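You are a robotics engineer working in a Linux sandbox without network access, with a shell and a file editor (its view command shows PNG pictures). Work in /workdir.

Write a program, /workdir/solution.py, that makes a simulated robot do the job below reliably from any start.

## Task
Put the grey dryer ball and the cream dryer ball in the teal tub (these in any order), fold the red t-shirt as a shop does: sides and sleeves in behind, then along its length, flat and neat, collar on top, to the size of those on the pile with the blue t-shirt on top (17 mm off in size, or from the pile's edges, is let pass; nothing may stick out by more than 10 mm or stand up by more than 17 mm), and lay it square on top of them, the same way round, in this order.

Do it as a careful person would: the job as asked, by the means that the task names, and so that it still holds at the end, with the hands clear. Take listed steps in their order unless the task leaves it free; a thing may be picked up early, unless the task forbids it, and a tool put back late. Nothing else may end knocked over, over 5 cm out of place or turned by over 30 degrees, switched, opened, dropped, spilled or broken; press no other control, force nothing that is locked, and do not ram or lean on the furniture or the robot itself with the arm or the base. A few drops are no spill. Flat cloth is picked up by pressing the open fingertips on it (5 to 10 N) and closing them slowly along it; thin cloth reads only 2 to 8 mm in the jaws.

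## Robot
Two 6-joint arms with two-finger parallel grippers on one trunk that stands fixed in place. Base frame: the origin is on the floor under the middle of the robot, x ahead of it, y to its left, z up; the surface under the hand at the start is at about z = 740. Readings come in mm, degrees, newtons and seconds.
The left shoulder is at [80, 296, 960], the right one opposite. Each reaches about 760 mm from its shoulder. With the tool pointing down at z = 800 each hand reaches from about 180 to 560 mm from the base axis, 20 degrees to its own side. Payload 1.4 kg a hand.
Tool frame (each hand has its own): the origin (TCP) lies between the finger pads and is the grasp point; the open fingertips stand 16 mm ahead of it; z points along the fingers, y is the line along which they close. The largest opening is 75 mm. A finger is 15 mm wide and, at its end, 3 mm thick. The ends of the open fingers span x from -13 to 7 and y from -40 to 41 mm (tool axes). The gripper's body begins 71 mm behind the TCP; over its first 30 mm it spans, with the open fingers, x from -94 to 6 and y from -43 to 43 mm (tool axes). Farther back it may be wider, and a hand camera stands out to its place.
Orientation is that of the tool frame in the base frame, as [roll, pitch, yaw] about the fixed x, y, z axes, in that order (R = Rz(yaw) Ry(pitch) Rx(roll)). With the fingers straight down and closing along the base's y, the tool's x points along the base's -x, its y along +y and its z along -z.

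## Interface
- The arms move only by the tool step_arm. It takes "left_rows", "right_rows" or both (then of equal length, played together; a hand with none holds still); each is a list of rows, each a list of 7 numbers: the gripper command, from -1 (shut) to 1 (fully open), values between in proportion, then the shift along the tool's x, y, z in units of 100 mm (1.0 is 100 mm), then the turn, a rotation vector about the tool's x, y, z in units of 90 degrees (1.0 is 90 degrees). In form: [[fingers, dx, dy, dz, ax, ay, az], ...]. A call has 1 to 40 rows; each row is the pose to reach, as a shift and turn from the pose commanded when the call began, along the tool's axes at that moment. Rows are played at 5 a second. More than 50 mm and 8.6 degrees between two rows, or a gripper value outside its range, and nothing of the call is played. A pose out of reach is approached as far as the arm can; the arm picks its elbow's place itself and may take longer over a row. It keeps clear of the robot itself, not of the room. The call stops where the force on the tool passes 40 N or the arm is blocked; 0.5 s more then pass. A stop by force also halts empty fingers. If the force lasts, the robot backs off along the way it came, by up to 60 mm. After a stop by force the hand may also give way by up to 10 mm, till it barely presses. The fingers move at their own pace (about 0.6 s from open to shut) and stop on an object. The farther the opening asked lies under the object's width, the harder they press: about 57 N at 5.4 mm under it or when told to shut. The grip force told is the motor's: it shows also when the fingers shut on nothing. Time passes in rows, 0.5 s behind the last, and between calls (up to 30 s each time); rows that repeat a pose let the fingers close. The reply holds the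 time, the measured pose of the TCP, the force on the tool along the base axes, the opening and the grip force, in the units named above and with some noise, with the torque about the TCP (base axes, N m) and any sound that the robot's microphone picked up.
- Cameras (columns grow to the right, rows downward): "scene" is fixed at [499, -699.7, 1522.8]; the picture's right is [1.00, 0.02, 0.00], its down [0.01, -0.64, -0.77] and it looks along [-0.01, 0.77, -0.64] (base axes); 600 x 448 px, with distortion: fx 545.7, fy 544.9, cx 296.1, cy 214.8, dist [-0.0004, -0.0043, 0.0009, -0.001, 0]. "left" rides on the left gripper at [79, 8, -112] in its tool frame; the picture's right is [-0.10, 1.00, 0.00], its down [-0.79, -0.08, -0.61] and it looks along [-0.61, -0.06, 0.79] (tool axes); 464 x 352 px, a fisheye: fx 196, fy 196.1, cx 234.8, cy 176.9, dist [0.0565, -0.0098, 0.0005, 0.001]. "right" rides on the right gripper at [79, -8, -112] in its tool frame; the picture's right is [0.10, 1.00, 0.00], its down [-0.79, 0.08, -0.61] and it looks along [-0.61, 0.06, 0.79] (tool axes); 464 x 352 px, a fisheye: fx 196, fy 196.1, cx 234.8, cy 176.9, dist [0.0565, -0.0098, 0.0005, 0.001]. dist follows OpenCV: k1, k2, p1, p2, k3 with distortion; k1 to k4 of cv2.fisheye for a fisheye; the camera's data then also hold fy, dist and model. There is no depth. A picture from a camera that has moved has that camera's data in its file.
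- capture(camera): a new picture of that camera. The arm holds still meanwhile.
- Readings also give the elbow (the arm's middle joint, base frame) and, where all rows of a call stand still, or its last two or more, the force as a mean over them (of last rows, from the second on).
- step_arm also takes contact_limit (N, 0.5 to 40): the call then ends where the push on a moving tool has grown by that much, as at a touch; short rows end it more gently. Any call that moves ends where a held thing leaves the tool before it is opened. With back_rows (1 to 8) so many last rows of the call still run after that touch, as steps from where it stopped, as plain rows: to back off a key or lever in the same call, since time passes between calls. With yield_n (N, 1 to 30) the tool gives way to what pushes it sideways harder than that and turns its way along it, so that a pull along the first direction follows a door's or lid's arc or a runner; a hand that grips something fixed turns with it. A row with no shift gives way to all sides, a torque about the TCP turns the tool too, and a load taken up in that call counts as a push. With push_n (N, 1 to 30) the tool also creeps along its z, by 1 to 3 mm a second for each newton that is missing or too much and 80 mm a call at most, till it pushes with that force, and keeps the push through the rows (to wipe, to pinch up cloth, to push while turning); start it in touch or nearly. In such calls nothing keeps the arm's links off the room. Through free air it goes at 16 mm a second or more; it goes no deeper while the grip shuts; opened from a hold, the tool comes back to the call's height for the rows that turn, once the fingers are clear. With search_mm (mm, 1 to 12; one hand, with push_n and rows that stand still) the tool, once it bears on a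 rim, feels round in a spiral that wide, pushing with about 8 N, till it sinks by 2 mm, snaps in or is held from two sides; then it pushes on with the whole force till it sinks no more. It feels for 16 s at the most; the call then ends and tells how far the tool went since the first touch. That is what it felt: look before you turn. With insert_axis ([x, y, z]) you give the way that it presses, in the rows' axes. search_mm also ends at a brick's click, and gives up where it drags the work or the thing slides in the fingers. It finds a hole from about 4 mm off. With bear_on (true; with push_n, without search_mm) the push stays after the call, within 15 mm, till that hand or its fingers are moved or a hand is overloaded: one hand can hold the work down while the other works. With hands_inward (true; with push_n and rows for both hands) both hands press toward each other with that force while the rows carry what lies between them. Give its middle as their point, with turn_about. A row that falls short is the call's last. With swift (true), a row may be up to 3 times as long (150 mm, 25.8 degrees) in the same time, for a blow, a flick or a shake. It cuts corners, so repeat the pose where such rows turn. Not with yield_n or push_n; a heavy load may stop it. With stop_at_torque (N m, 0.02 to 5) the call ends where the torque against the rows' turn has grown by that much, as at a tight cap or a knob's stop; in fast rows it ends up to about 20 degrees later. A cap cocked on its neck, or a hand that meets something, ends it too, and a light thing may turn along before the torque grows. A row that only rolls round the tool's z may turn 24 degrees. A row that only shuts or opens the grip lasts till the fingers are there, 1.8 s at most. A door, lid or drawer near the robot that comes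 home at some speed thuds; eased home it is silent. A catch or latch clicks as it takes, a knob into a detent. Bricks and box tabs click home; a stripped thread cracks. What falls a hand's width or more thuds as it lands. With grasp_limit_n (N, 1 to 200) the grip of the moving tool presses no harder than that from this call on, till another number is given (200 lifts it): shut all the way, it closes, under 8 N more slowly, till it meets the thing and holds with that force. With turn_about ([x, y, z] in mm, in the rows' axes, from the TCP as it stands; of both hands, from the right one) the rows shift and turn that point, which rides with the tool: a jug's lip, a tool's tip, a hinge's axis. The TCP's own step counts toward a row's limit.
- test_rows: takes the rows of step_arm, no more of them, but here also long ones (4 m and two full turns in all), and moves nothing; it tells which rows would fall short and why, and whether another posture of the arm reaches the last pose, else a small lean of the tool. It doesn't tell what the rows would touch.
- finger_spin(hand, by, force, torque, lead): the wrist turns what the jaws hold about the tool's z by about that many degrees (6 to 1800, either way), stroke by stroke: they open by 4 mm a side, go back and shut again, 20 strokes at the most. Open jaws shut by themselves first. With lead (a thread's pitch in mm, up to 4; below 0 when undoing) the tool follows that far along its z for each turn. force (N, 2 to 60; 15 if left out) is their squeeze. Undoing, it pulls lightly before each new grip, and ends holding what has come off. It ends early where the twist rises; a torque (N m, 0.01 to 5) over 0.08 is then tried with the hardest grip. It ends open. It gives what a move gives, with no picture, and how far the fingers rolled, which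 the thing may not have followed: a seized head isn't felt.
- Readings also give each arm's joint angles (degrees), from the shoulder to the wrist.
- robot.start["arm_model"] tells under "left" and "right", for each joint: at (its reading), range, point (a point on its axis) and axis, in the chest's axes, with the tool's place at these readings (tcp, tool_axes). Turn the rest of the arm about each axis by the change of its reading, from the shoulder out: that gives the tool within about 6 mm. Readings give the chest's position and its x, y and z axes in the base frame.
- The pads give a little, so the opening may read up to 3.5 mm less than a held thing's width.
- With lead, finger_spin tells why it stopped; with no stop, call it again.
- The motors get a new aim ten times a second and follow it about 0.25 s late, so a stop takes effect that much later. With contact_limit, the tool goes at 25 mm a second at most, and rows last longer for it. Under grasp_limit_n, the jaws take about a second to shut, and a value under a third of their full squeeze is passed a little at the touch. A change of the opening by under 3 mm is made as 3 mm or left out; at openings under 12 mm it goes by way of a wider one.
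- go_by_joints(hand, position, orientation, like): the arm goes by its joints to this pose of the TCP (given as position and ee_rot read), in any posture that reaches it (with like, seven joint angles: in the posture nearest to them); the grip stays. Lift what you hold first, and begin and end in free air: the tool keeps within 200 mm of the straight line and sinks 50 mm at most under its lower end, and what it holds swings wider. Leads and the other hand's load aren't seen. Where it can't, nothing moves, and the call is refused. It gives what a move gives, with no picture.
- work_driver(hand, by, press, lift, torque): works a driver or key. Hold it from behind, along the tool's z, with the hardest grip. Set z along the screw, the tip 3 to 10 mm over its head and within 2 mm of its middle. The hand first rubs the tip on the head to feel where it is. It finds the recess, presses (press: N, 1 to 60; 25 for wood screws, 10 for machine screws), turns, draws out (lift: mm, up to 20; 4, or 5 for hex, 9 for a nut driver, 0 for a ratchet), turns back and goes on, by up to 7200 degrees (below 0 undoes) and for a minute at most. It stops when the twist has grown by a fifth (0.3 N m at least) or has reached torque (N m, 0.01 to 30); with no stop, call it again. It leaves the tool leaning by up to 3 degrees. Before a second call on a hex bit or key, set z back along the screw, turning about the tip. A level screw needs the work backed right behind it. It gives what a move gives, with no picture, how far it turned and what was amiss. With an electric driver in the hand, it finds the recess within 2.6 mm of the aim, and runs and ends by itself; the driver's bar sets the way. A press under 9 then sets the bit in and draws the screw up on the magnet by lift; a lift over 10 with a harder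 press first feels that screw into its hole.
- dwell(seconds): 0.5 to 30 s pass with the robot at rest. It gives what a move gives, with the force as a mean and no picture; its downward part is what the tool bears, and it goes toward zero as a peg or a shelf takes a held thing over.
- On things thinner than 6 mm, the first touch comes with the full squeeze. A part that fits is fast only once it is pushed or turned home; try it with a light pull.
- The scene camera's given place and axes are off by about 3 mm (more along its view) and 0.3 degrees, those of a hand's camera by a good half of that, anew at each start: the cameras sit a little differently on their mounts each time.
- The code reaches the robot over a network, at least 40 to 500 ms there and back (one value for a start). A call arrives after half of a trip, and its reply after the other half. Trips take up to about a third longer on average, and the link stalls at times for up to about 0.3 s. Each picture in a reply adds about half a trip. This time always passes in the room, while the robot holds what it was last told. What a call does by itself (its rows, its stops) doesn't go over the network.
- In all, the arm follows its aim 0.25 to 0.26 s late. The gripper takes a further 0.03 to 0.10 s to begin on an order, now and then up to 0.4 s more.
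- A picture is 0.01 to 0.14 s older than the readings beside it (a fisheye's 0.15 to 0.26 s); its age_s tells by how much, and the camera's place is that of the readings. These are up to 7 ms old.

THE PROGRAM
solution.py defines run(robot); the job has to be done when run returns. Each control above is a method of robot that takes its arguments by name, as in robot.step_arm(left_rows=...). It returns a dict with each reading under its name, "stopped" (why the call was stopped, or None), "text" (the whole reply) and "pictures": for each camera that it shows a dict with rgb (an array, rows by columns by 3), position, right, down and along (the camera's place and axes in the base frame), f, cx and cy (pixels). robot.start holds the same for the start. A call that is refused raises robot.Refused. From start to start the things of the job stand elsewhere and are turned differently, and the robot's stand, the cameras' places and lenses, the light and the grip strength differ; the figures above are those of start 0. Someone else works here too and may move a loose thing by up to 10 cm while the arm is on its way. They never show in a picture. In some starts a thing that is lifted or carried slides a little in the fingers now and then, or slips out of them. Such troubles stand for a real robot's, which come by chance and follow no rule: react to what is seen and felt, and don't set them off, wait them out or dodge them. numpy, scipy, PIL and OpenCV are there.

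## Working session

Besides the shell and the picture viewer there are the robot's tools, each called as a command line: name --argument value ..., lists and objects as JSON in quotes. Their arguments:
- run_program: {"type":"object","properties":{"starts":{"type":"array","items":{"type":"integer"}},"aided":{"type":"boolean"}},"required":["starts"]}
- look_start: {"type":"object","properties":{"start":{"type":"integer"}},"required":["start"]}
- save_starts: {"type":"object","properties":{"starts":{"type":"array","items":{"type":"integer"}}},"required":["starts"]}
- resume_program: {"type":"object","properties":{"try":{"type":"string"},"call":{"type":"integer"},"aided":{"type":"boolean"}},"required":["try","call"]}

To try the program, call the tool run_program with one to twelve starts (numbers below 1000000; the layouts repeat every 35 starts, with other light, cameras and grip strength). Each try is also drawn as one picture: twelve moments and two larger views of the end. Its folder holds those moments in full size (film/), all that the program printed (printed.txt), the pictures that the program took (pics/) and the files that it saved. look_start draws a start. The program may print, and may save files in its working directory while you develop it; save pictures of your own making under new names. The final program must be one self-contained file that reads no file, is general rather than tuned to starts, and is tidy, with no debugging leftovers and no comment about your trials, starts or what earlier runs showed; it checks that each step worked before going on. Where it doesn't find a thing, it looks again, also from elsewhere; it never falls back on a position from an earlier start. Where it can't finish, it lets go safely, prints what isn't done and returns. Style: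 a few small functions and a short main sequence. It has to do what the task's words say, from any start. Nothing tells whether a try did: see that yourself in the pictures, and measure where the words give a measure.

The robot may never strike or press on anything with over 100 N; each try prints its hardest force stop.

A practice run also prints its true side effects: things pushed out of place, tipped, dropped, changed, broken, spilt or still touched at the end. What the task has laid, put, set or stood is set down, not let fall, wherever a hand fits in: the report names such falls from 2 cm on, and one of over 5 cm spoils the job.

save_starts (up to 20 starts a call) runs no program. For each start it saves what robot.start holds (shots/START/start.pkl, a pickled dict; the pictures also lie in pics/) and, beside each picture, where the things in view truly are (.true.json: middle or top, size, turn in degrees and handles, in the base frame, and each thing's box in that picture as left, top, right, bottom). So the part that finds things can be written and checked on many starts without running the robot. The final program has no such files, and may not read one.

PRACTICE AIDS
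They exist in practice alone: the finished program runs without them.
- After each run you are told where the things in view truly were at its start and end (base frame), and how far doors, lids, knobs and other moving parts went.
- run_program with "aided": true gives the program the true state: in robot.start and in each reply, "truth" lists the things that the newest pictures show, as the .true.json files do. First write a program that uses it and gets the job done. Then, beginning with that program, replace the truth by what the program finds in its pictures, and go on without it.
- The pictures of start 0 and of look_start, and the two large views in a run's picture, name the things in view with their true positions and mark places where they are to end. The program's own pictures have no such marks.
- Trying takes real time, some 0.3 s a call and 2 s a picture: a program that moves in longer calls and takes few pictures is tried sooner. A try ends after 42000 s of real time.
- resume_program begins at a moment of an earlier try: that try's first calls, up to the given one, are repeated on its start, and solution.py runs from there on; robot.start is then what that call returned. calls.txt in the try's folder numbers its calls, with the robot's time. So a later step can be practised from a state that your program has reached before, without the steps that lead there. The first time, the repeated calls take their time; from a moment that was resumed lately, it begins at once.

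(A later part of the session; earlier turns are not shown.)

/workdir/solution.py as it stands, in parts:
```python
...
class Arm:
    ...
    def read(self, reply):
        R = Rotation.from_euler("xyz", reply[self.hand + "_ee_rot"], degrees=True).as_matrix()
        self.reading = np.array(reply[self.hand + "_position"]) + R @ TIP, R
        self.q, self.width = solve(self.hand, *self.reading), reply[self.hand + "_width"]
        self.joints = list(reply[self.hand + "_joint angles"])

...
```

run_program --starts '[642,643,644,645,646,647,648,649,650,651,652,653]'

```text
start 642: the program ran to its end; ended at 459 s after 180 calls; force stops 0; side effects: none; picture: runs/036_start642/film.png
truly, at the start (base frame, mm): grey dryer ball middle [476.0, 268.0, 764.0], turned -104.0 degrees; cream dryer ball middle [676.0, -262.0, 764.0], turned -1.0 degrees; red t-shirt middle [506.0, 30.0, 742.0], its own corners (two of the hem, then the upper outer ends) [[274.0, -137.0, 742.0], [275.0, 196.0, 742.0], [621.0, 282.0, 743.0], [621.0, -223.0, 743.0]], the middle of its top edge [709.0, 30.0, 742.0], 100% lying open; folded blue t-shirt middle [381.0, -299.0, 771.0], turned -88.0 degrees; folded yellow t-shirt middle [379.0, -295.0, 750.0], turned -91.0 degrees; teal tub middle [520.0, 380.0, 762.0], turned -90.0 degrees
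truly, at the end (base frame, mm): grey dryer ball middle [476.0, 382.0, 768.0], turned -50.0 degrees; cream dryer ball middle [556.0, 384.0, 769.0], turned 47.0 degrees; red t-shirt middle [379.0, -295.0, 793.0], its own corners (two of the hem, then the upper outer ends) [[440.0, -266.0, 796.0], [449.0, -301.0, 790.0], [428.0, -282.0, 786.0], [432.0, -346.0, 799.0]], the middle of its top edge [499.0, -289.0, 779.0], 29% lying open; folded blue t-shirt middle [381.0, -298.0, 771.0], turned -88.0 degrees; folded yellow t-shirt middle [379.0, -295.0, 750.0], turned -91.0 degrees; teal tub middle [520.0, 380.0, 762.0], turned -90.0 degrees

start 643: the program ran to its end; ended at 443 s after 180 calls; force stops 0; side effects: none; picture: runs/036_start643/film.png
truly, at the start (base frame, mm): grey dryer ball middle [286.0, 153.0, 764.0], turned -114.0 degrees; teal tub top [420.0, 280.0, 744.0], turned -90.0 degrees; cream dryer ball middle [613.0, -303.0, 764.0], turned 95.0 degrees; red t-shirt middle [406.0, -70.0, 742.0], its own corners (two of the hem, then the upper outer ends) [[174.0, -237.0, 742.0], [175.0, 96.0, 742.0], [521.0, 182.0, 743.0], [521.0, -323.0, 743.0]], the middle of its top edge [609.0, -70.0, 742.0], 100% lying open; teal tub middle [420.0, 280.0, 762.0], turned -90.0 degrees; folded blue t-shirt middle [293.0, -447.0, 771.0], turned -85.0 degrees; folded yellow t-shirt middle [294.0, -441.0, 750.0], turned -88.0 degrees
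truly, at the end (base frame, mm): grey dryer ball middle [469.0, 279.0, 768.0], turned -81.0 degrees; cream dryer ball middle [378.0, 284.0, 769.0], turned 174.0 degrees; red t-shirt middle [291.0, -445.0, 793.0], its own corners (two of the hem, then the upper outer ends) [[361.0, -416.0, 791.0], [365.0, -448.0, 791.0], [336.0, -387.0, 796.0], [352.0, -486.0, 791.0]], the middle of its top edge [411.0, -441.0, 780.0], 27% lying open; folded blue t-shirt middle [293.0, -447.0, 771.0], turned -85.0 degrees; folded yellow t-shirt middle [294.0, -441.0, 750.0], turned -88.0 degrees; teal tub middle [420.0, 280.0, 762.0], turned -90.0 degrees

start 644: the program ran to its end; ended at 408 s after 184 calls; force stops 0; side effects: none; picture: runs/036_start644/film.png
truly, at the start (base frame, mm): grey dryer ball middle [385.0, 136.0, 764.0], turned -58.0 degrees; teal tub top [520.0, 230.0, 744.0], turned -90.0 degrees; cream dryer ball middle [658.0, -459.0, 764.0], turned -160.0 degrees; red t-shirt middle [506.0, -120.0, 742.0], its own corners (two of the hem, then the upper outer ends) [[274.0, -287.0, 742.0], [275.0, 46.0, 742.0], [621.0, 132.0, 743.0], [621.0, -373.0, 743.0]], the middle of its top edge [709.0, -120.0, 742.0], 100% lying open; folded blue t-shirt middle [391.0, -489.0, 771.0], turned -83.0 degrees; folded yellow t-shirt middle [391.0, -482.0, 750.0], turned -85.0 degrees; teal tub middle [520.0, 230.0, 762.0], turned -90.0 degrees
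truly, at the end (base frame, mm): grey dryer ball middle [570.0, 229.0, 770.0], turned -35.0 degrees; teal tub top [520.0, 230.0, 744.0], turned -90.0 degrees; cream dryer ball middle [471.0, 232.0, 769.0], turned -48.0 degrees; red t-shirt middle [390.0, -489.0, 793.0], its own corners (two of the hem, then the upper outer ends) [[459.0, -467.0, 790.0], [461.0, -491.0, 792.0], [442.0, -428.0, 796.0], [434.0, -525.0, 791.0]], the middle of its top edge [508.0, -479.0, 780.0], 28% lying open; folded blue t-shirt middle [391.0, -489.0, 771.0], turned -83.0 degrees; folded yellow t-shirt middle [391.0, -482.0, 750.0], turned -85.0 degrees; teal tub middle [520.0, 230.0, 762.0], turned -90.0 degrees

start 645: the program ran to its end; ended at 409 s after 182 calls; force stops 0; side effects: none; picture: runs/036_start645/film.png
truly, at the start (base frame, mm): grey dryer ball middle [343.0, 161.0, 764.0], turned -110.0 degrees; teal tub top [520.0, 280.0, 744.0], turned -90.0 degrees; cream dryer ball middle [685.0, -429.0, 764.0], turned 177.0 degrees; red t-shirt middle [506.0, -70.0, 742.0], its own corners (two of the hem, then the upper outer ends) [[274.0, -237.0, 742.0], [275.0, 96.0, 742.0], [621.0, 182.0, 743.0], [621.0, -323.0, 743.0]], the middle of its top edge [709.0, -70.0, 742.0], 100% lying open; folded blue t-shirt middle [390.0, -438.0, 771.0], turned -85.0 degrees; folded yellow t-shirt middle [391.0, -431.0, 750.0], turned -87.0 degrees; teal tub middle [520.0, 280.0, 762.0], turned -90.0 degrees
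truly, at the end (base frame, mm): grey dryer ball middle [570.0, 279.0, 770.0], turned -85.0 degrees; teal tub top [520.0, 280.0, 744.0], turned -90.0 degrees; cream dryer ball middle [474.0, 282.0, 769.0], turned -70.0 degrees; red t-shirt middle [389.0, -436.0, 792.0], its own corners (two of the hem, then the upper outer ends) [[459.0, -411.0, 790.0], [461.0, -446.0, 791.0], [441.0, -381.0, 796.0], [445.0, -473.0, 791.0]], the middle of its top edge [508.0, -433.0, 779.0], 29% lying open; folded blue t-shirt middle [390.0, -438.0, 771.0], turned -85.0 degrees; folded yellow t-shirt middle [391.0, -431.0, 750.0], turned -87.0 degrees; teal tub middle [520.0, 280.0, 762.0], turned -90.0 degrees

start 646: the program ran to its end; ended at 434 s after 182 calls; force stops 0; side effects: none; picture: runs/036_start646/film.png
truly, at the start (base frame, mm): grey dryer ball middle [307.0, 191.0, 764.0], turned -98.0 degrees; teal tub top [420.0, 330.0, 744.0], turned -90.0 degrees; cream dryer ball middle [479.0, -375.0, 764.0], turned -97.0 degrees; red t-shirt middle [406.0, -20.0, 742.0], its own corners (two of the hem, then the upper outer ends) [[174.0, -187.0, 742.0], [175.0, 146.0, 742.0], [521.0, 232.0, 743.0], [521.0, -273.0, 743.0]], the middle of its top edge [609.0, -20.0, 742.0], 100% lying open; folded blue t-shirt middle [289.0, -389.0, 771.0], turned -88.0 degrees; folded yellow t-shirt middle [287.0, -386.0, 750.0], turned -91.0 degrees; teal tub middle [420.0, 330.0, 762.0], turned -90.0 degrees
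truly, at the end (base frame, mm): grey dryer ball middle [468.0, 331.0, 768.0], turned -73.0 degrees; cream dryer ball middle [370.0, 331.0, 768.0], turned -7.0 degrees; red t-shirt middle [286.0, -387.0, 793.0], its own corners (two of the hem, then the upper outer ends) [[348.0, -366.0, 790.0], [355.0, -399.0, 790.0], [335.0, -332.0, 797.0], [345.0, -424.0, 791.0]], the middle of its top edge [408.0, -387.0, 776.0], 29% lying open; folded blue t-shirt middle [288.0, -389.0, 771.0], turned -88.0 degrees; folded yellow t-shirt middle [287.0, -386.0, 750.0], turned -91.0 degrees; teal tub middle [420.0, 330.0, 762.0], turned -90.0 degrees

start 647: the program ran to its end; ended at 459 s after 182 calls; force stops 0; side effects: none; picture: runs/036_start647/film.png
truly, at the start (base frame, mm): grey dryer ball middle [296.0, 147.0, 764.0], turned -125.0 degrees; teal tub top [470.0, 280.0, 744.0], turned -90.0 degrees; cream dryer ball middle [619.0, -357.0, 764.0], turned -89.0 degrees; red t-shirt middle [456.0, -70.0, 742.0], its own corners (two of the hem, then the upper outer ends) [[224.0, -237.0, 742.0], [225.0, 96.0, 742.0], [571.0, 182.0, 743.0], [571.0, -323.0, 743.0]], the middle of its top edge [659.0, -70.0, 742.0], 100% lying open; folded blue t-shirt middle [336.0, -433.0, 771.0], turned -87.0 degrees; folded yellow t-shirt middle [335.0, -429.0, 750.0], turned -90.0 degrees; teal tub middle [470.0, 280.0, 762.0], turned -90.0 degrees
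truly, at the end (base frame, mm): grey dryer ball middle [506.0, 280.0, 768.0], turned -91.0 degrees; teal tub top [470.0, 280.0, 744.0], turned -90.0 degrees; cream dryer ball middle [422.0, 283.0, 769.0], turned -16.0 degrees; red t-shirt middle [333.0, -429.0, 794.0], its own corners (two of the hem, then the upper outer ends) [[408.0, -403.0, 798.0], [404.0, -438.0, 793.0], [380.0, -379.0, 802.0], [327.0, -413.0, 790.0]], the middle of its top edge [451.0, -433.0, 782.0], 27% lying open; folded blue t-shirt middle [336.0, -433.0, 771.0], turned -87.0 degrees; folded yellow t-shirt middle [335.0, -429.0, 750.0], turned -90.0 degrees; teal tub middle [470.0, 280.0, 762.0], turned -90.0 degrees

start 648: the program ran to its end; ended at 398 s after 182 calls; force stops 0; side effects: none; picture: runs/036_start648/film.png
truly, at the start (base frame, mm): grey dryer ball middle [443.0, 239.0, 764.0], turned -64.0 degrees; teal tub top [520.0, 380.0, 744.0], turned -90.0 degrees; cream dryer ball middle [611.0, -406.0, 764.0], turned -10.0 degrees; red t-shirt middle [506.0, 30.0, 742.0], its own corners (two of the hem, then the upper outer ends) [[274.0, -137.0, 742.0], [275.0, 196.0, 742.0], [621.0, 282.0, 743.0], [621.0, -223.0, 743.0]], the middle of its top edge [709.0, 30.0, 742.0], 100% lying open; folded blue t-shirt middle [396.0, -331.0, 771.0], turned -89.0 degrees; folded yellow t-shirt middle [394.0, -328.0, 750.0], turned -92.0 degrees; teal tub middle [520.0, 380.0, 762.0], turned -90.0 degrees
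truly, at the end (base frame, mm): grey dryer ball middle [564.0, 383.0, 768.0], turned -57.0 degrees; teal tub top [520.0, 380.0, 744.0], turned -90.0 degrees; cream dryer ball middle [477.0, 388.0, 769.0], turned 41.0 degrees; red t-shirt middle [396.0, -328.0, 793.0], its own corners (two of the hem, then the upper outer ends) [[466.0, -297.0, 791.0], [466.0, -335.0, 790.0], [457.0, -281.0, 793.0], [444.0, -378.0, 795.0]], the middle of its top edge [514.0, -326.0, 778.0], 28% lying open; folded blue t-shirt middle [396.0, -331.0, 771.0], turned -89.0 degrees; folded yellow t-shirt middle [394.0, -328.0, 750.0], turned -92.0 degrees; teal tub middle [520.0, 380.0, 762.0], turned -90.0 degrees

start 649: the program ran to its end; ended at 407 s after 180 calls; force stops 0; side effects: none; picture: runs/036_start649/film.png
truly, at the start (base frame, mm): grey dryer ball middle [341.0, 332.0, 764.0], turned -97.0 degrees; teal tub top [420.0, 430.0, 744.0], turned -90.0 degrees; cream dryer ball middle [581.0, -208.0, 764.0], turned -102.0 degrees; red t-shirt middle [406.0, 80.0, 742.0], its own corners (two of the hem, then the upper outer ends) [[174.0, -87.0, 742.0], [175.0, 246.0, 742.0], [521.0, 332.0, 743.0], [521.0, -173.0, 743.0]], the middle of its top edge [609.0, 80.0, 742.0], 100% lying open; folded blue t-shirt middle [288.0, -283.0, 771.0], turned -89.0 degrees; folded yellow t-shirt middle [286.0, -280.0, 750.0], turned -91.0 degrees; teal tub middle [420.0, 430.0, 762.0], turned -90.0 degrees
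truly, at the end (base frame, mm): grey dryer ball middle [377.0, 430.0, 768.0], turned -127.0 degrees; teal tub top [420.0, 430.0, 744.0], turned -90.0 degrees; cream dryer ball middle [465.0, 429.0, 768.0], turned -34.0 degrees; red t-shirt middle [278.0, -281.0, 794.0], its own corners (two of the hem, then the upper outer ends) [[350.0, -263.0, 792.0], [352.0, -293.0, 790.0], [316.0, -248.0, 790.0], [325.0, -319.0, 795.0]], the middle of its top edge [399.0, -279.0, 783.0], 28% lying open; folded blue t-shirt middle [288.0, -283.0, 771.0], turned -89.0 degrees; teal tub middle [420.0, 430.0, 762.0], turned -90.0 degrees; folded yellow t-shirt middle [286.0, -280.0, 750.0], turned -91.0 degrees

start 650: the program ran to its end; ended at 433 s after 187 calls; force stops 0; side effects: none; picture: runs/036_start650/film.png
truly, at the start (base frame, mm): grey dryer ball middle [279.0, 193.0, 764.0], turned -88.0 degrees; teal tub top [420.0, 330.0, 744.0], turned -90.0 degrees; cream dryer ball middle [476.0, -408.0, 764.0], turned -123.0 degrees; red t-shirt middle [406.0, -20.0, 742.0], its own corners (two of the hem, then the upper outer ends) [[174.0, -187.0, 742.0], [175.0, 146.0, 742.0], [521.0, 232.0, 743.0], [521.0, -273.0, 743.0]], the middle of its top edge [609.0, -20.0, 742.0], 100% lying open; folded blue t-shirt middle [284.0, -393.0, 771.0], turned -90.0 degrees; folded yellow t-shirt middle [282.0, -390.0, 750.0], turned -92.0 degrees; teal tub middle [420.0, 330.0, 762.0], turned -90.0 degrees
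truly, at the end (base frame, mm): cream dryer ball middle [446.0, 329.0, 769.0], turned -33.0 degrees; red t-shirt middle [283.0, -386.0, 793.0], its own corners (two of the hem, then the upper outer ends) [[351.0, -357.0, 791.0], [358.0, -396.0, 791.0], [332.0, -328.0, 797.0], [334.0, -421.0, 790.0]], the middle of its top edge [403.0, -390.0, 778.0], 28% lying open; folded blue t-shirt middle [284.0, -393.0, 771.0], turned -90.0 degrees; folded yellow t-shirt middle [282.0, -390.0, 750.0], turned -92.0 degrees; teal tub middle [420.0, 330.0, 762.0], turned -90.0 degrees

start 651: the program ran to its end; ended at 474 s after 189 calls; force stops 0; side effects: none; picture: runs/036_start651/film.png
truly, at the start (base frame, mm): grey dryer ball middle [367.0, 169.0, 764.0], turned -113.0 degrees; teal tub top [470.0, 280.0, 744.0], turned -90.0 degrees; cream dryer ball middle [394.0, -300.0, 764.0], turned -102.0 degrees; red t-shirt middle [456.0, -70.0, 742.0], its own corners (two of the hem, then the upper outer ends) [[224.0, -237.0, 742.0], [225.0, 96.0, 742.0], [571.0, 182.0, 743.0], [571.0, -323.0, 743.0]], the middle of its top edge [659.0, -70.0, 742.0], 100% lying open; folded blue t-shirt middle [327.0, -479.0, 771.0], turned -89.0 degrees; folded yellow t-shirt middle [326.0, -476.0, 750.0], turned -92.0 degrees; teal tub middle [470.0, 280.0, 762.0], turned -90.0 degrees
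truly, at the end (base frame, mm): grey dryer ball middle [503.0, 281.0, 768.0], turned -63.0 degrees; teal tub top [470.0, 280.0, 744.0], turned -90.0 degrees; cream dryer ball middle [422.0, 278.0, 768.0], turned 7.0 degrees; red t-shirt middle [327.0, -480.0, 793.0], its own corners (two of the hem, then the upper outer ends) [[401.0, -474.0, 791.0], [398.0, -499.0, 790.0], [383.0, -433.0, 795.0], [378.0, -513.0, 790.0]], the middle of its top edge [447.0, -490.0, 779.0], 29% lying open; folded blue t-shirt middle [328.0, -479.0, 771.0], turned -89.0 degrees; folded yellow t-shirt middle [326.0, -476.0, 750.0], turned -92.0 degrees; teal tub middle [470.0, 280.0, 762.0], turned -90.0 degrees

start 652: the program ran to its end; ended at 524 s after 188 calls; force stops 0; side effects: none; picture: runs/036_start652/film.png
truly, at the start (base frame, mm): grey dryer ball middle [432.0, 159.0, 764.0], turned -87.0 degrees; teal tub top [470.0, 280.0, 744.0], turned -90.0 degrees; cream dryer ball middle [599.0, -388.0, 764.0], turned -55.0 degrees; red t-shirt middle [456.0, -70.0, 742.0], its own corners (two of the hem, then the upper outer ends) [[224.0, -237.0, 742.0], [225.0, 96.0, 742.0], [571.0, 182.0, 743.0], [571.0, -323.0, 743.0]], the middle of its top edge [659.0, -70.0, 742.0], 100% lying open; teal tub middle [470.0, 280.0, 762.0], turned -90.0 degrees; folded blue t-shirt middle [328.0, -426.0, 771.0], turned -89.0 degrees; folded yellow t-shirt middle [327.0, -423.0, 750.0], turned -92.0 degrees
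truly, at the end (base frame, mm): grey dryer ball middle [427.0, 281.0, 768.0], turned -64.0 degrees; teal tub top [470.0, 280.0, 744.0], turned -90.0 degrees; cream dryer ball middle [510.0, 275.0, 768.0], turned 34.0 degrees; red t-shirt middle [324.0, -426.0, 794.0], its own corners (two of the hem, then the upper outer ends) [[404.0, -420.0, 795.0], [402.0, -437.0, 794.0], [367.0, -375.0, 809.0], [301.0, -399.0, 793.0]], the middle of its top edge [439.0, -431.0, 783.0], 28% lying open; folded blue t-shirt middle [328.0, -426.0, 771.0], turned -89.0 degrees; folded yellow t-shirt middle [327.0, -423.0, 750.0], turned -92.0 degrees; teal tub middle [470.0, 280.0, 762.0], turned -90.0 degrees

start 653: the program ran to its end; ended at 435 s after 182 calls; force stops 0; side effects: none; picture: runs/036_start653/film.png
truly, at the start (base frame, mm): grey dryer ball middle [311.0, 214.0, 764.0], turned -118.0 degrees; teal tub top [420.0, 330.0, 744.0], turned -90.0 degrees; cream dryer ball middle [502.0, -330.0, 764.0], turned 121.0 degrees; red t-shirt middle [406.0, -20.0, 742.0], its own corners (two of the hem, then the upper outer ends) [[174.0, -187.0, 742.0], [175.0, 146.0, 742.0], [521.0, 232.0, 743.0], [521.0, -273.0, 743.0]], the middle of its top edge [609.0, -20.0, 742.0], 100% lying open; teal tub middle [420.0, 330.0, 762.0], turned -90.0 degrees; folded blue t-shirt middle [283.0, -366.0, 771.0], turned -89.0 degrees; folded yellow t-shirt middle [281.0, -362.0, 750.0], turned -91.0 degrees
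truly, at the end (base frame, mm): grey dryer ball middle [464.0, 330.0, 768.0], turned -125.0 degrees; teal tub top [420.0, 330.0, 744.0], turned -90.0 degrees; cream dryer ball middle [373.0, 331.0, 768.0], turned -157.0 degrees; red t-shirt middle [280.0, -363.0, 793.0], its own corners (two of the hem, then the upper outer ends) [[346.0, -338.0, 791.0], [348.0, -372.0, 790.0], [337.0, -317.0, 803.0], [277.0, -358.0, 787.0]], the middle of its top edge [402.0, -372.0, 778.0], 29% lying open; folded blue t-shirt middle [283.0, -366.0, 771.0], turned -89.0 degrees; folded yellow t-shirt middle [281.0, -362.0, 750.0], turned -91.0 degrees; teal tub middle [420.0, 330.0, 762.0], turned -90.0 degrees
```

save_starts --starts '[642,643,644,645,646,647,648,649,650,651,652,653]'

```text
shots/642: start.pkl, pics/000_scene.true.json, pics/000_right.true.json, pics/000_left.true.json
shots/643: start.pkl, pics/000_scene.true.json, pics/000_right.true.json, pics/000_left.true.json
shots/644: start.pkl, pics/000_scene.true.json, pics/000_right.true.json, pics/000_left.true.json
shots/645: start.pkl, pics/000_scene.true.json, pics/000_right.true.json, pics/000_left.true.json
shots/646: start.pkl, pics/000_scene.true.json, pics/000_right.true.json, pics/000_left.true.json
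shots/647: start.pkl, pics/000_scene.true.json, pics/000_right.true.json, pics/000_left.true.json
shots/648: start.pkl, pics/000_scene.true.json, pics/000_right.true.json, pics/000_left.true.json
shots/649: start.pkl, pics/000_scene.true.json, pics/000_right.true.json, pics/000_left.true.json
shots/650: start.pkl, pics/000_scene.true.json, pics/000_right.true.json, pics/000_left.true.json
shots/651: start.pkl, pics/000_scene.true.json, pics/000_right.true.json, pics/000_left.true.json
shots/652: start.pkl, pics/000_scene.true.json, pics/000_right.true.json, pics/000_left.true.json
shots/653: start.pkl, pics/000_scene.true.json, pics/000_right.true.json, pics/000_left.true.json
```

```bash
cd /workdir; for d in runs/036_*; do echo $d $(cat $d/printed.txt | head -3); done; OMP_NUM_THREADS=1 python tmp/judge.py 036 642,643,644,645,646,647,648,649,650,651,652,653
```

```text
runs/036_start642
runs/036_start643
runs/036_start644
runs/036_start645
runs/036_start646
runs/036_start647
runs/036_start648
runs/036_start649
runs/036_start650
runs/036_start651
runs/036_start652
runs/036_start653
642 cal 60 pile seen-true [ 4. -5.  1.] | box [230. 193.] vs [229 189] | edges beyond pile: fold 1 collar 0 right -2 left 5 | turn 1.0 | out of own oblong: fold 3 sides 7 7
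643 cal 63 pile seen-true [-1. -4.  1.] | box [228. 192.] vs [229 189] | edges beyond pile: fold -1 collar -1 right 2 left 1 | turn -0.4 | out of own oblong: fold 2 sides 5 6
644 cal 59 pile seen-true [-4. -4.  2.] | box [227. 190.] vs [229 189] | edges beyond pile: fold -4 collar 3 right 5 left -3 | turn -1.2 | out of own oblong: fold 1 sides 3 4
645 cal 72 pile seen-true [ 2. -1.  2.] | box [227. 198.] vs [229 189] | edges beyond pile: fold -1 collar 3 right 9 left -0 | turn -2.5 | out of own oblong: fold 1 sides 8 7
646 cal 74 pile seen-true [-0. -5.  1.] | box [234. 194.] vs [229 189] | edges beyond pile: fold 2 collar 2 right 0 left 6 | turn 1.2 | out of own oblong: fold 3 sides 6 6
647 cal 43 pile seen-true [ 1. -5.  1.] | box [225. 193.] vs [229 189] | edges beyond pile: fold -2 collar -1 right 1 left 3 | turn -1.2 | out of own oblong: fold 2 sides 4 8
648 cal 105 pile seen-true [ 1. -5.  1.] | box [226. 191.] vs [229 189] | edges beyond pile: fold -0 collar -2 right -2 left 4 | turn 1.0 | out of own oblong: fold 3 sides 7 5
649 cal 60 pile seen-true [ 0. -3.  1.] | box [233. 192.] vs [229 189] | edges beyond pile: fold 4 collar -1 right 1 left 3 | turn -0.4 | out of own oblong: fold 2 sides 3 5
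650 cal 82 pile seen-true [ 1. -5.  2.] | box [228. 189.] vs [229 189] | edges beyond pile: fold -1 collar 4 right -6 left 6 | turn 1.5 | out of own oblong: fold 3 sides 3 3
651 cal 49 pile seen-true [-2. -7.  1.] | box [225. 198.] vs [229 189] | edges beyond pile: fold -2 collar 2 right 9 left 0 | turn -2.8 | out of own oblong: fold 2 sides 7 5
652 cal 69 pile seen-true [ 5. -7.  1.] | box [225. 198.] vs [229 189] | edges beyond pile: fold 2 collar -2 right 7 left 2 | turn -1.7 | out of own oblong: fold 3 sides 5 6
653 cal 75 pile seen-true [-0. -3.  1.] | box [227. 196.] vs [229 189] | edges beyond pile: fold -1 collar 0 right 4 left 3 | turn -1.6 | out of own oblong: fold 3 sides 4 6
/workdir/v/a.png (1131, 1308, 3)
/workdir/v/b.png (410, 1032, 3)
```

View /workdir/runs/036_start650/film.png

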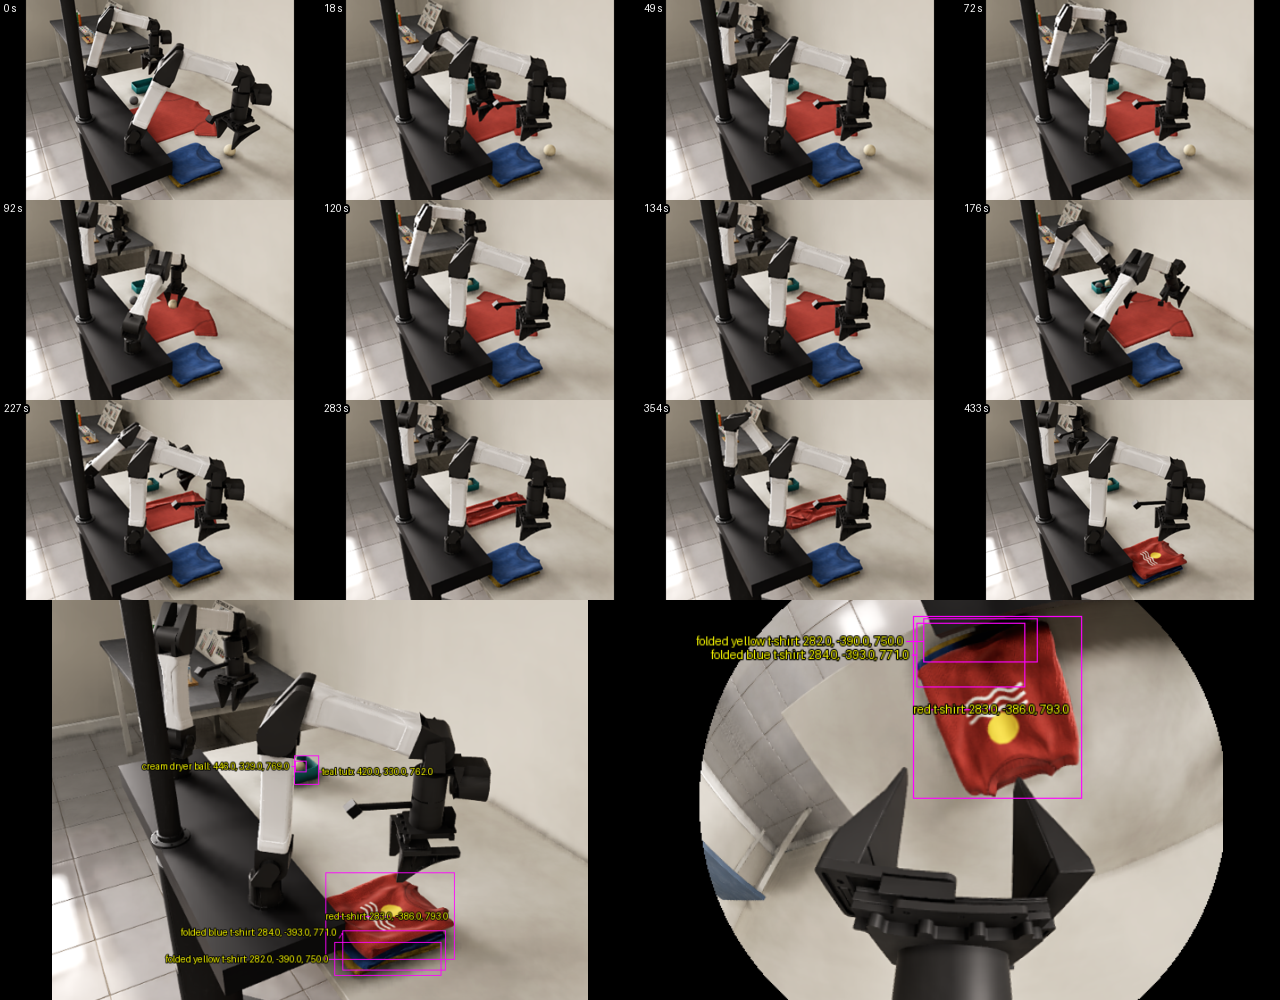

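View /workdir/runs/036_start652/film.png

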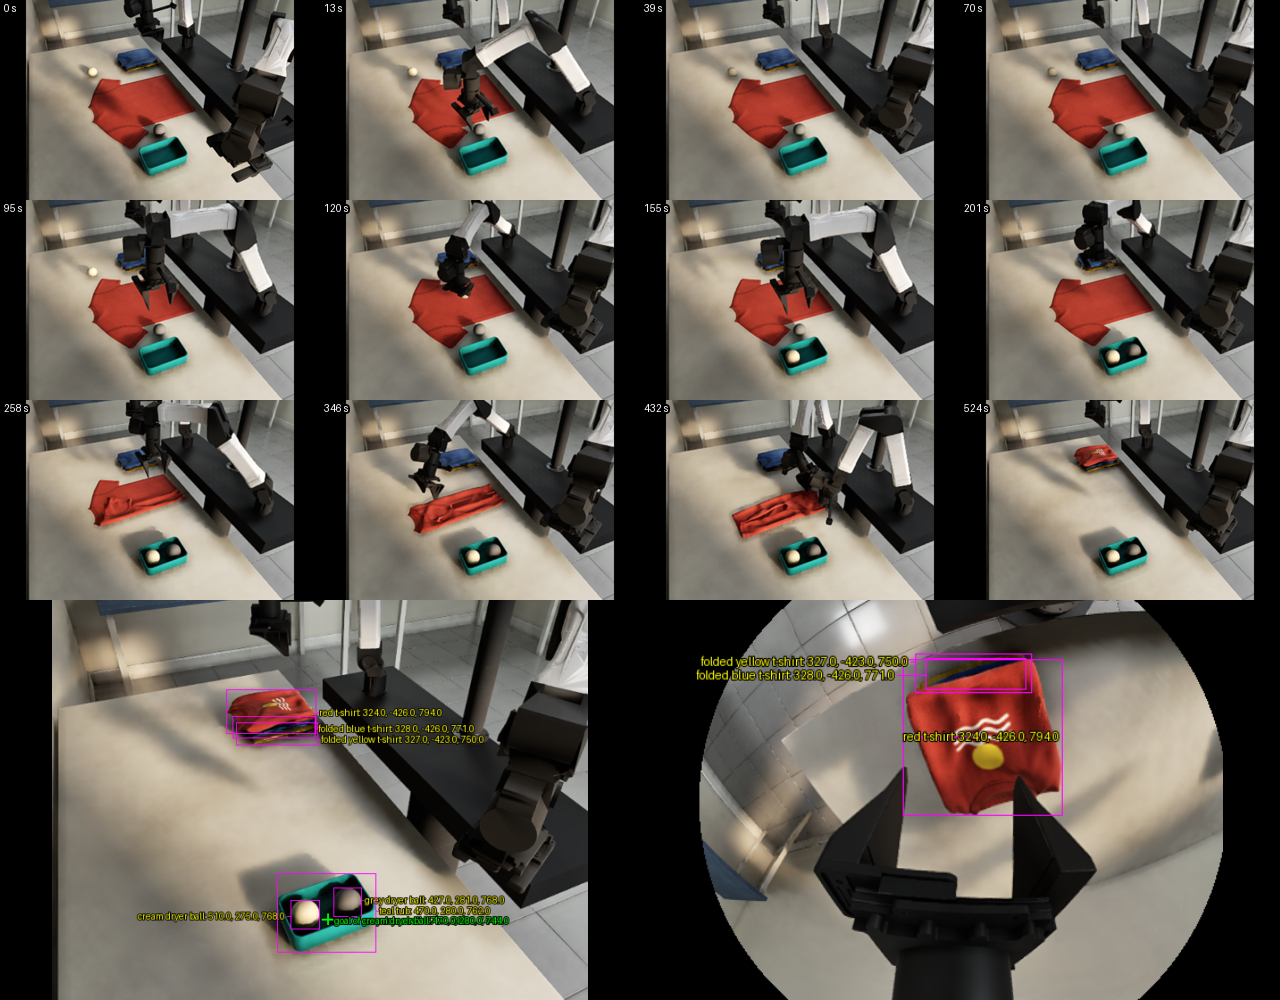

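```bash
cd /workdir && ls runs/036_start650/pics | grep png | tr '\n' ' '; echo; ls runs/036_start652/pics | grep png | tr '\n' ' '; echo; ls runs/036_start652/film; cat dev/vw.py | head -60; ls tmp | tr '\n' ' '
```

```text
000_left.png 000_right.png 000_scene.png 001_scene.png 004_scene.png 006_left.png 008_left.png 011_left.png 013_left.png 015_left.png 018_left.png 020_left.png 022_left.png 026_right.png 028_right.png 031_right.png 033_right.png 035_right.png 038_right.png 040_right.png 042_right.png 045_scene.png 047_right.png 050_scene.png 052_left.png 055_left.png 056_left.png 059_scene.png 061_right.png 072_left.png 078_left.png 083_left.png 084_left.png 087_scene.png 089_right.png 093_left.png 098_left.png 103_left.png 104_left.png 108_right.png 115_right.png 120_left.png 121_right.png 129_left.png 136_left.png 141_right.png 142_left.png 149_right.png 156_right.png 175_right.png 180_left.png 181_right.png 189_right.png 191_right.png 193_right.png 198_right.png 200_right.png 202_right.png 206_right.png 208_right.png 214_right.png 222_right.png 
000_left.png 000_right.png 000_scene.png 001_scene.png 005_scene.png 007_left.png 010_left.png 012_left.png 015_left.png 017_left.png 020_left.png 022_left.png 025_left.png 029_right.png 032_right.png 034_right.png 037_right.png 039_right.png 042_right.png 044_right.png 047_right.png 050_scene.png 052_right.png 055_scene.png 058_left.png 059_left.png 062_scene.png 064_right.png 075_left.png 081_left.png 086_left.png 087_left.png 089_scene.png 091_left.png 096_left.png 101_left.png 102_left.png 106_right.png 113_right.png 118_left.png 119_right.png 127_left.png 134_left.png 142_right.png 143_left.png 149_left.png 156_right.png 163_right.png 180_left.png 183_left.png 184_right.png 192_right.png 194_right.png 197_right.png 201_right.png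 203_right.png 206_right.png 210_right.png 212_right.png 217_right.png 226_right.png 
00_0s.png
01_13s.png
02_39s.png
03_70s.png
04_95s.png
05_120s.png
06_155s.png
07_201s.png
08_258s.png
09_346s.png
10_432s.png
11_524s.png
"""Viewing of the pictures kept by a run."""
import sys, glob, pickle, re, numpy as np, cv2
sys.path.insert(0, '/workdir')
G = {}
for f in ('a_geo', 'b_see', 'c_arm', 'd_cal', 'e_ball', 'f_fold'): exec(open(f'/workdir/src/{f}.py').read(), G)
G['log'] = lambda *a: None
def pics(run):
    out = []
    for f in sorted(glob.glob(f'/workdir/runs/{run}/p[0-9]*.pkl')):
        p = pickle.load(open(f, 'rb')); p['n'] = int(f[-7:-4]); p['u8'] = p['rgb']; p['rgb'] = p['rgb'].astype(np.float32) / 160; out.append(p)
    return out
def pick(P, stage=None, tag=None, camera=None):
    return [p for p in P if (stage is None or p['stage'] == stage) and (tag is None or p['tag'] == tag) and (camera is None or p['camera'] == camera)]
def top(p, c, rx, ry, z, s=1.0, label='', marks=(), polys=()):
    xs = c[0] + rx - np.arange(int(2 * rx * s)) / s; ys = c[1] + ry - np.arange(int(2 * ry * s)) / s
    g = G['point'](np.stack(np.meshgrid(xs, ys, indexing='ij'), -1), z)
    im = np.clip(G['sample'](p, g) * 200, 0, 255).astype(np.uint8).copy()
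    px = lambda m: (int(round((c[1] + ry - m[1]) * s)), int(round((c[0] + rx - m[0]) * s)))
    for m in marks: cv2.circle(im, px(m), 2, (0, 255, 0), -1)
    for poly in polys: cv2.polylines(im, [np.array([px(m[:2]) for m in poly])], True, (0, 255, 255), 1)
    cv2.putText(im, label, (3, 13), 0, 0.45, (0, 0, 0), 3); cv2.putText(im, label, (3, 13), 0, 0.45, (255, 255, 0), 1)
    return im
def raw(p, label='', s=1.0, box=None):
    im = np.clip(p['rgb'] * 200, 0, 255).astype(np.uint8)
    if box: im = im[box[1]:box[3], box[0]:box[2]]
    im = cv2.resize(im, None, fx=s, fy=s, interpolation=cv2.INTER_CUBIC)
    cv2.putText(im, label, (3, 13), 0, 0.45, (0, 0, 0), 3); cv2.putText(im, label, (3, 13), 0, 0.45, (255, 255, 0), 1)
    return im
def sheet(ims, cols, name='/workdir/v/a.png'):
    h = max(i.shape[0] for i in ims); w = max(i.shape[1] for i in ims); rows = -(-len(ims) // cols)
    S = np.zeros((rows * (h + 2), cols * (w + 2), 3), np.uint8)
    for k, i in enumerate(ims): S[k // cols * (h + 2):, k % cols * (w + 2):][:i.shape[0], :i.shape[1]] = i
    cv2.imwrite(name, S[..., ::-1]); print(name, S.shape)
def shirt(p): return p['truth']['red t-shirt']
__pycache__ a1.py a2.py a3.py a4.py b1.py balls.pkl bb.py bb2.py c1.py calls.pkl clean.py clear.py dry.txt e1.py f fix7.txt fix_028_544.pkl fix_028_546.pkl fix_028_547.pkl gate.py judge.py k1.py l1.py l2.py log.txt m1.py m10.py m2.py m3.py m4.py m5.py m6.py m7.py m8.py m9.py p1.py p2.py plan1.py plate.py probe.pkl q1.py q2.py replay.py rv.py s1.py s2.py s3.py s4.py s5.py s6.py s7.py sd.py sd2.py side.py side2.py t.py t1.py t2.py t3.py t4.py t5.py top_a.pkl top_b.pkl top_c.pkl v1.py v2.py v3.py v4.py v5.py v6.py v7.py v8.py v9.py w1.py 
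```

View /workdir/v/a.png

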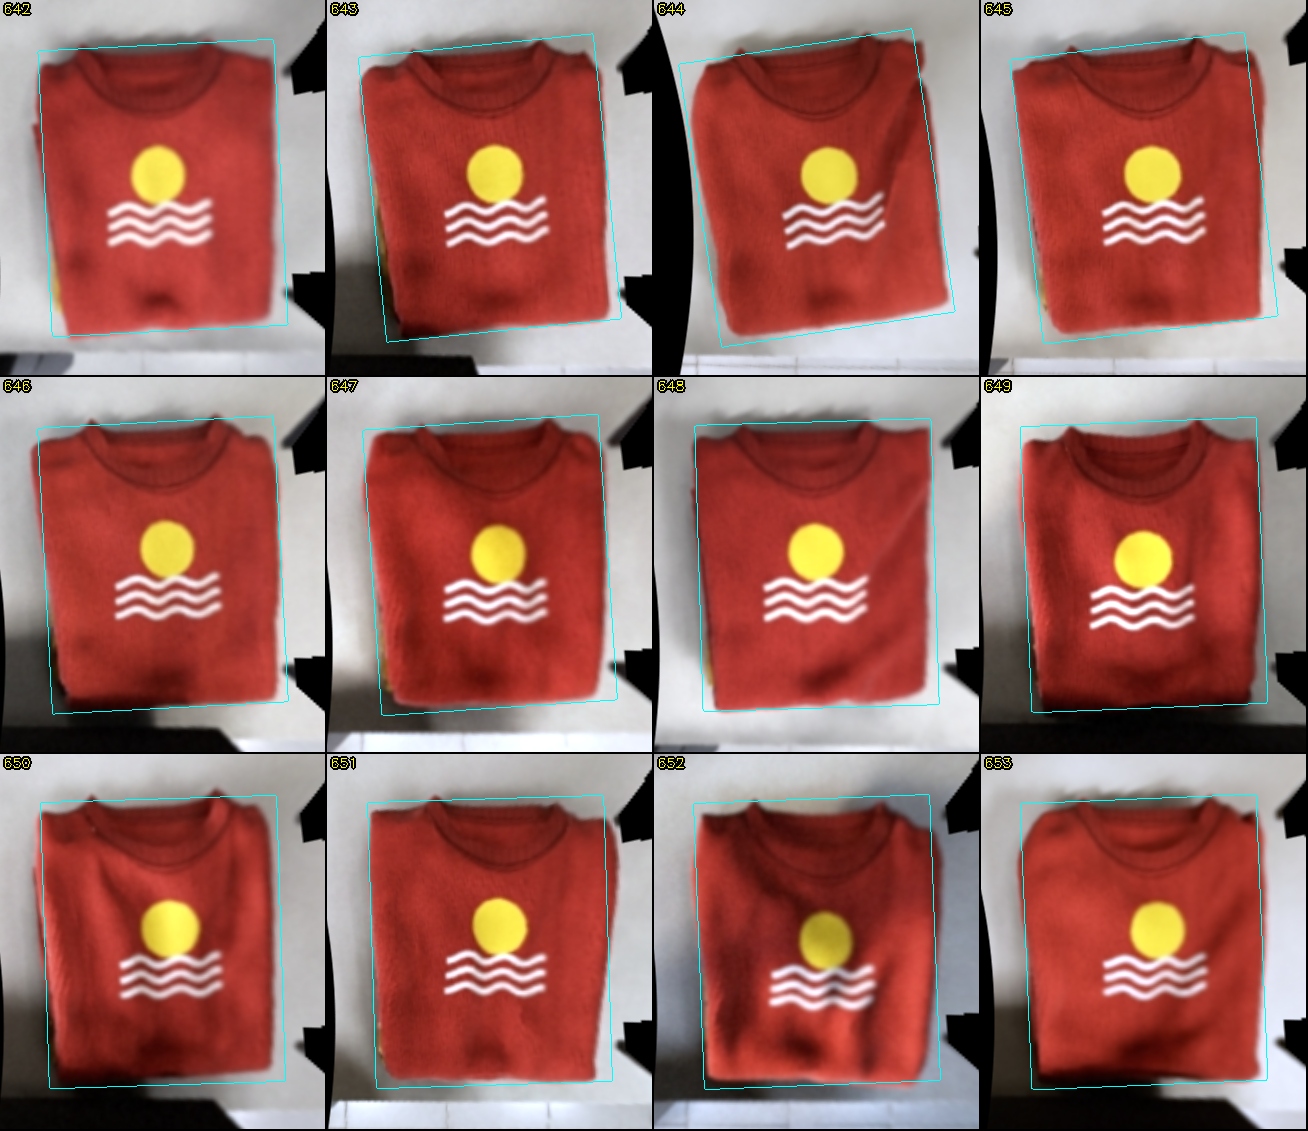

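```bash
cd /workdir && cat > tmp/z1.py <<'E'
import cv2, numpy as np, glob
def rd(f): return cv2.imread(f)
a=[rd('runs/036_start650/pics/104_left.png'), rd('runs/036_start650/pics/180_left.png')]
f=rd(sorted(glob.glob('runs/036_start652/film/*'))[-1]); print(f.shape)
h,w=f.shape[:2]
c=f[int(h*.17):int(h*.42), int(w*.28):int(w*.54)]
c=cv2.resize(c,(464,352),interpolation=cv2.INTER_CUBIC)
cv2.imwrite('v/c.png', np.hstack(a+[c]))
E
python tmp/z1.py; grep -h "TRUTH end" runs/030_*/log.txt | cut -c1-420; sed -n 1,40p tmp/side2.py
```

```text
(400, 640, 3)
TRUTH end {'centre': [278.0, -331.0, 793.0], 'corners': [[184.0, -413.0, 803.0], [396.0, -423.0, 785.0], [390.0, -241.0, 784.0], [175.0, -255.0, 795.0]], 'top_z': 819.0, 'own_corners': [[347.0, -304.0, 791.0], [351.0, -341.0, 789.0], [331.0, -278.0, 791.0], [326.0, -388.0, 797.0]], 'lies_open': 0.28, 'neck': [400.0, -330.0, 783.0]}
TRUTH end {'centre': [280.0, -338.0, 793.0], 'corners': [[182.0, -419.0, 794.0], [402.0, -423.0, 787.0], [384.0, -240.0, 786.0], [169.0, -266.0, 804.0]], 'top_z': 815.0, 'own_corners': [[351.0, -307.0, 792.0], [352.0, -347.0, 790.0], [302.0, -337.0, 786.0], [331.0, -386.0, 796.0]], 'lies_open': 0.28, 'neck': [397.0, -327.0, 777.0]}
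TRUTH end {'centre': [329.0, -367.0, 793.0], 'corners': [[232.0, -450.0, 789.0], [444.0, -455.0, 791.0], [430.0, -266.0, 785.0], [219.0, -298.0, 797.0]], 'top_z': 814.0, 'own_corners': [[398.0, -341.0, 790.0], [404.0, -379.0, 791.0], [375.0, -311.0, 795.0], [389.0, -409.0, 791.0]], 'lies_open': 0.28, 'neck': [450.0, -369.0, 782.0]}
TRUTH end {'centre': [388.0, -438.0, 793.0], 'corners': [[286.0, -524.0, 788.0], [500.0, -527.0, 786.0], [491.0, -341.0, 787.0], [280.0, -368.0, 796.0]], 'top_z': 814.0, 'own_corners': [[464.0, -411.0, 790.0], [465.0, -451.0, 791.0], [436.0, -380.0, 796.0], [435.0, -478.0, 790.0]], 'lies_open': 0.29, 'neck': [506.0, -437.0, 782.0]}
TRUTH end {'centre': [281.0, -280.0, 794.0], 'corners': [[183.0, -363.0, 786.0], [402.0, -361.0, 787.0], [386.0, -183.0, 790.0], [168.0, -208.0, 792.0]], 'top_z': 814.0, 'own_corners': [[342.0, -260.0, 790.0], [351.0, -286.0, 789.0], [332.0, -217.0, 792.0], [342.0, -337.0, 795.0]], 'lies_open': 0.26, 'neck': [404.0, -272.0, 783.0]}
TRUTH end {'centre': [327.0, -478.0, 794.0], 'corners': [[438.0, -571.0, 794.0], [444.0, -390.0, 793.0], [222.0, -402.0, 788.0], [219.0, -552.0, 793.0]], 'top_z': 813.0, 'own_corners': [[393.0, -459.0, 791.0], [395.0, -496.0, 791.0], [387.0, -433.0, 800.0], [341.0, -484.0, 788.0]], 'lies_open': 0.28, 'neck': [446.0, -486.0, 776.0]}
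TRUTH end {'centre': [320.0, -426.0, 793.0], 'corners': [[215.0, -509.0, 784.0], [442.0, -513.0, 787.0], [432.0, -325.0, 783.0], [224.0, -344.0, 794.0]], 'top_z': 814.0, 'own_corners': [[386.0, -431.0, 790.0], [387.0, -465.0, 791.0], [377.0, -364.0, 795.0], [329.0, -434.0, 789.0]], 'lies_open': 0.31, 'neck': [447.0, -429.0, 779.0]}
TRUTH end {'centre': [336.0, -423.0, 793.0], 'corners': [[440.0, -512.0, 797.0], [449.0, -334.0, 784.0], [232.0, -344.0, 799.0], [237.0, -506.0, 794.0]], 'top_z': 812.0, 'own_corners': [[410.0, -397.0, 791.0], [410.0, -432.0, 790.0], [394.0, -374.0, 799.0], [343.0, -414.0, 787.0]], 'lies_open': 0.27, 'neck': [452.0, -437.0, 781.0]}
TRUTH end {'centre': [290.0, -528.0, 793.0], 'corners': [[189.0, -611.0, 800.0], [405.0, -612.0, 780.0], [396.0, -430.0, 781.0], [179.0, -458.0, 790.0]], 'top_z': 812.0, 'own_corners': [[355.0, -508.0, 791.0], [363.0, -538.0, 790.0], [339.0, -472.0, 796.0], [346.0, -575.0, 791.0]], 'lies_open': 0.27, 'neck': [407.0, -525.0, 772.0]}
TRUTH end {'centre': [333.0, -469.0, 794.0], 'corners': [[232.0, -553.0, 794.0], [440.0, -561.0, 788.0], [442.0, -376.0, 790.0], [231.0, -395.0, 791.0]], 'top_z': 815.0, 'own_corners': [[412.0, -453.0, 791.0], [412.0, -499.0, 790.0], [382.0, -416.0, 808.0], [316.0, -446.0, 790.0]], 'lies_open': 0.28, 'neck': [450.0, -477.0, 782.0]}
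TRUTH end {'centre': [384.0, -412.0, 794.0], 'corners': [[492.0, -497.0, 792.0], [496.0, -326.0, 784.0], [278.0, -333.0, 799.0], [277.0, -491.0, 789.0]], 'top_z': 812.0, 'own_corners': [[453.0, -393.0, 792.0], [457.0, -423.0, 792.0], [441.0, -355.0, 800.0], [397.0, -429.0, 790.0]], 'lies_open': 0.27, 'neck': [502.0, -421.0, 780.0]}
import sys,re; sys.path.insert(0,'/workdir/dev')
from vw import *
ims=[]
for s in sys.argv[2].split(','):
    P=pics(f'{sys.argv[1]}_start{s}')
    p=[p for p in P if p['tag']=='lay_on_pile']
    if not p: continue
    p=p[-1]
    p['rgb']=p['whole'].astype(np.float32)/160
    L=open(f'/workdir/runs/{sys.argv[1]}_start{s}/log.txt').read()
    c=np.array([float(v) for v in re.findall(r'PILE \[([^\]]*)\]', L)[-1].split()])
    us=np.arange(150,-150,-0.5)[::-1]; zs=np.arange(850,730,-0.5)
    g=np.stack(np.broadcast_arrays(c[0]+us[None,:], c[1]+60, zs[:,None]),-1)
    im=np.clip(G['sample'](p,g)*260,0,255).astype(np.uint8).copy()
    for z in (782,803,820): cv2.line(im,(0,int((850-z)*2)),(25,int((850-z)*2)),(0,255,0),1); cv2.line(im,(575,int((850-z)*2)),(600,int((850-z)*2)),(0,255,0),1)
    cv2.putText(im,f"{s} cam {p['position'].round()}",(3,15),0,0.5,(255,0,0),1)
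    ims.append(im)
sheet(ims,2)
```

View /workdir/v/c.png

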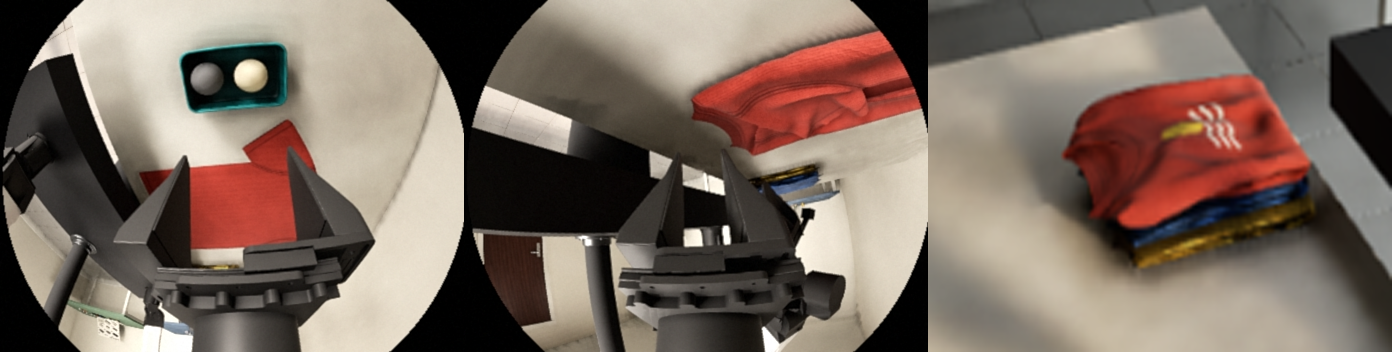

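```bash
cd /workdir && cmp solution.py old/clean_031.py && cmp solution.py runs/036_start653/solution.py && python -c "import ast;ast.parse(open('solution.py').read());print('same file as tried; parses')" && grep -n "^import\|^from" solution.py
```

```text
same file as tried; parses
6:from contextlib import suppress
8:import cv2
9:import numpy as np
10:from scipy.optimize import least_squares
11:from scipy.spatial import cKDTree
12:from scipy.spatial.transform import Rotation
```

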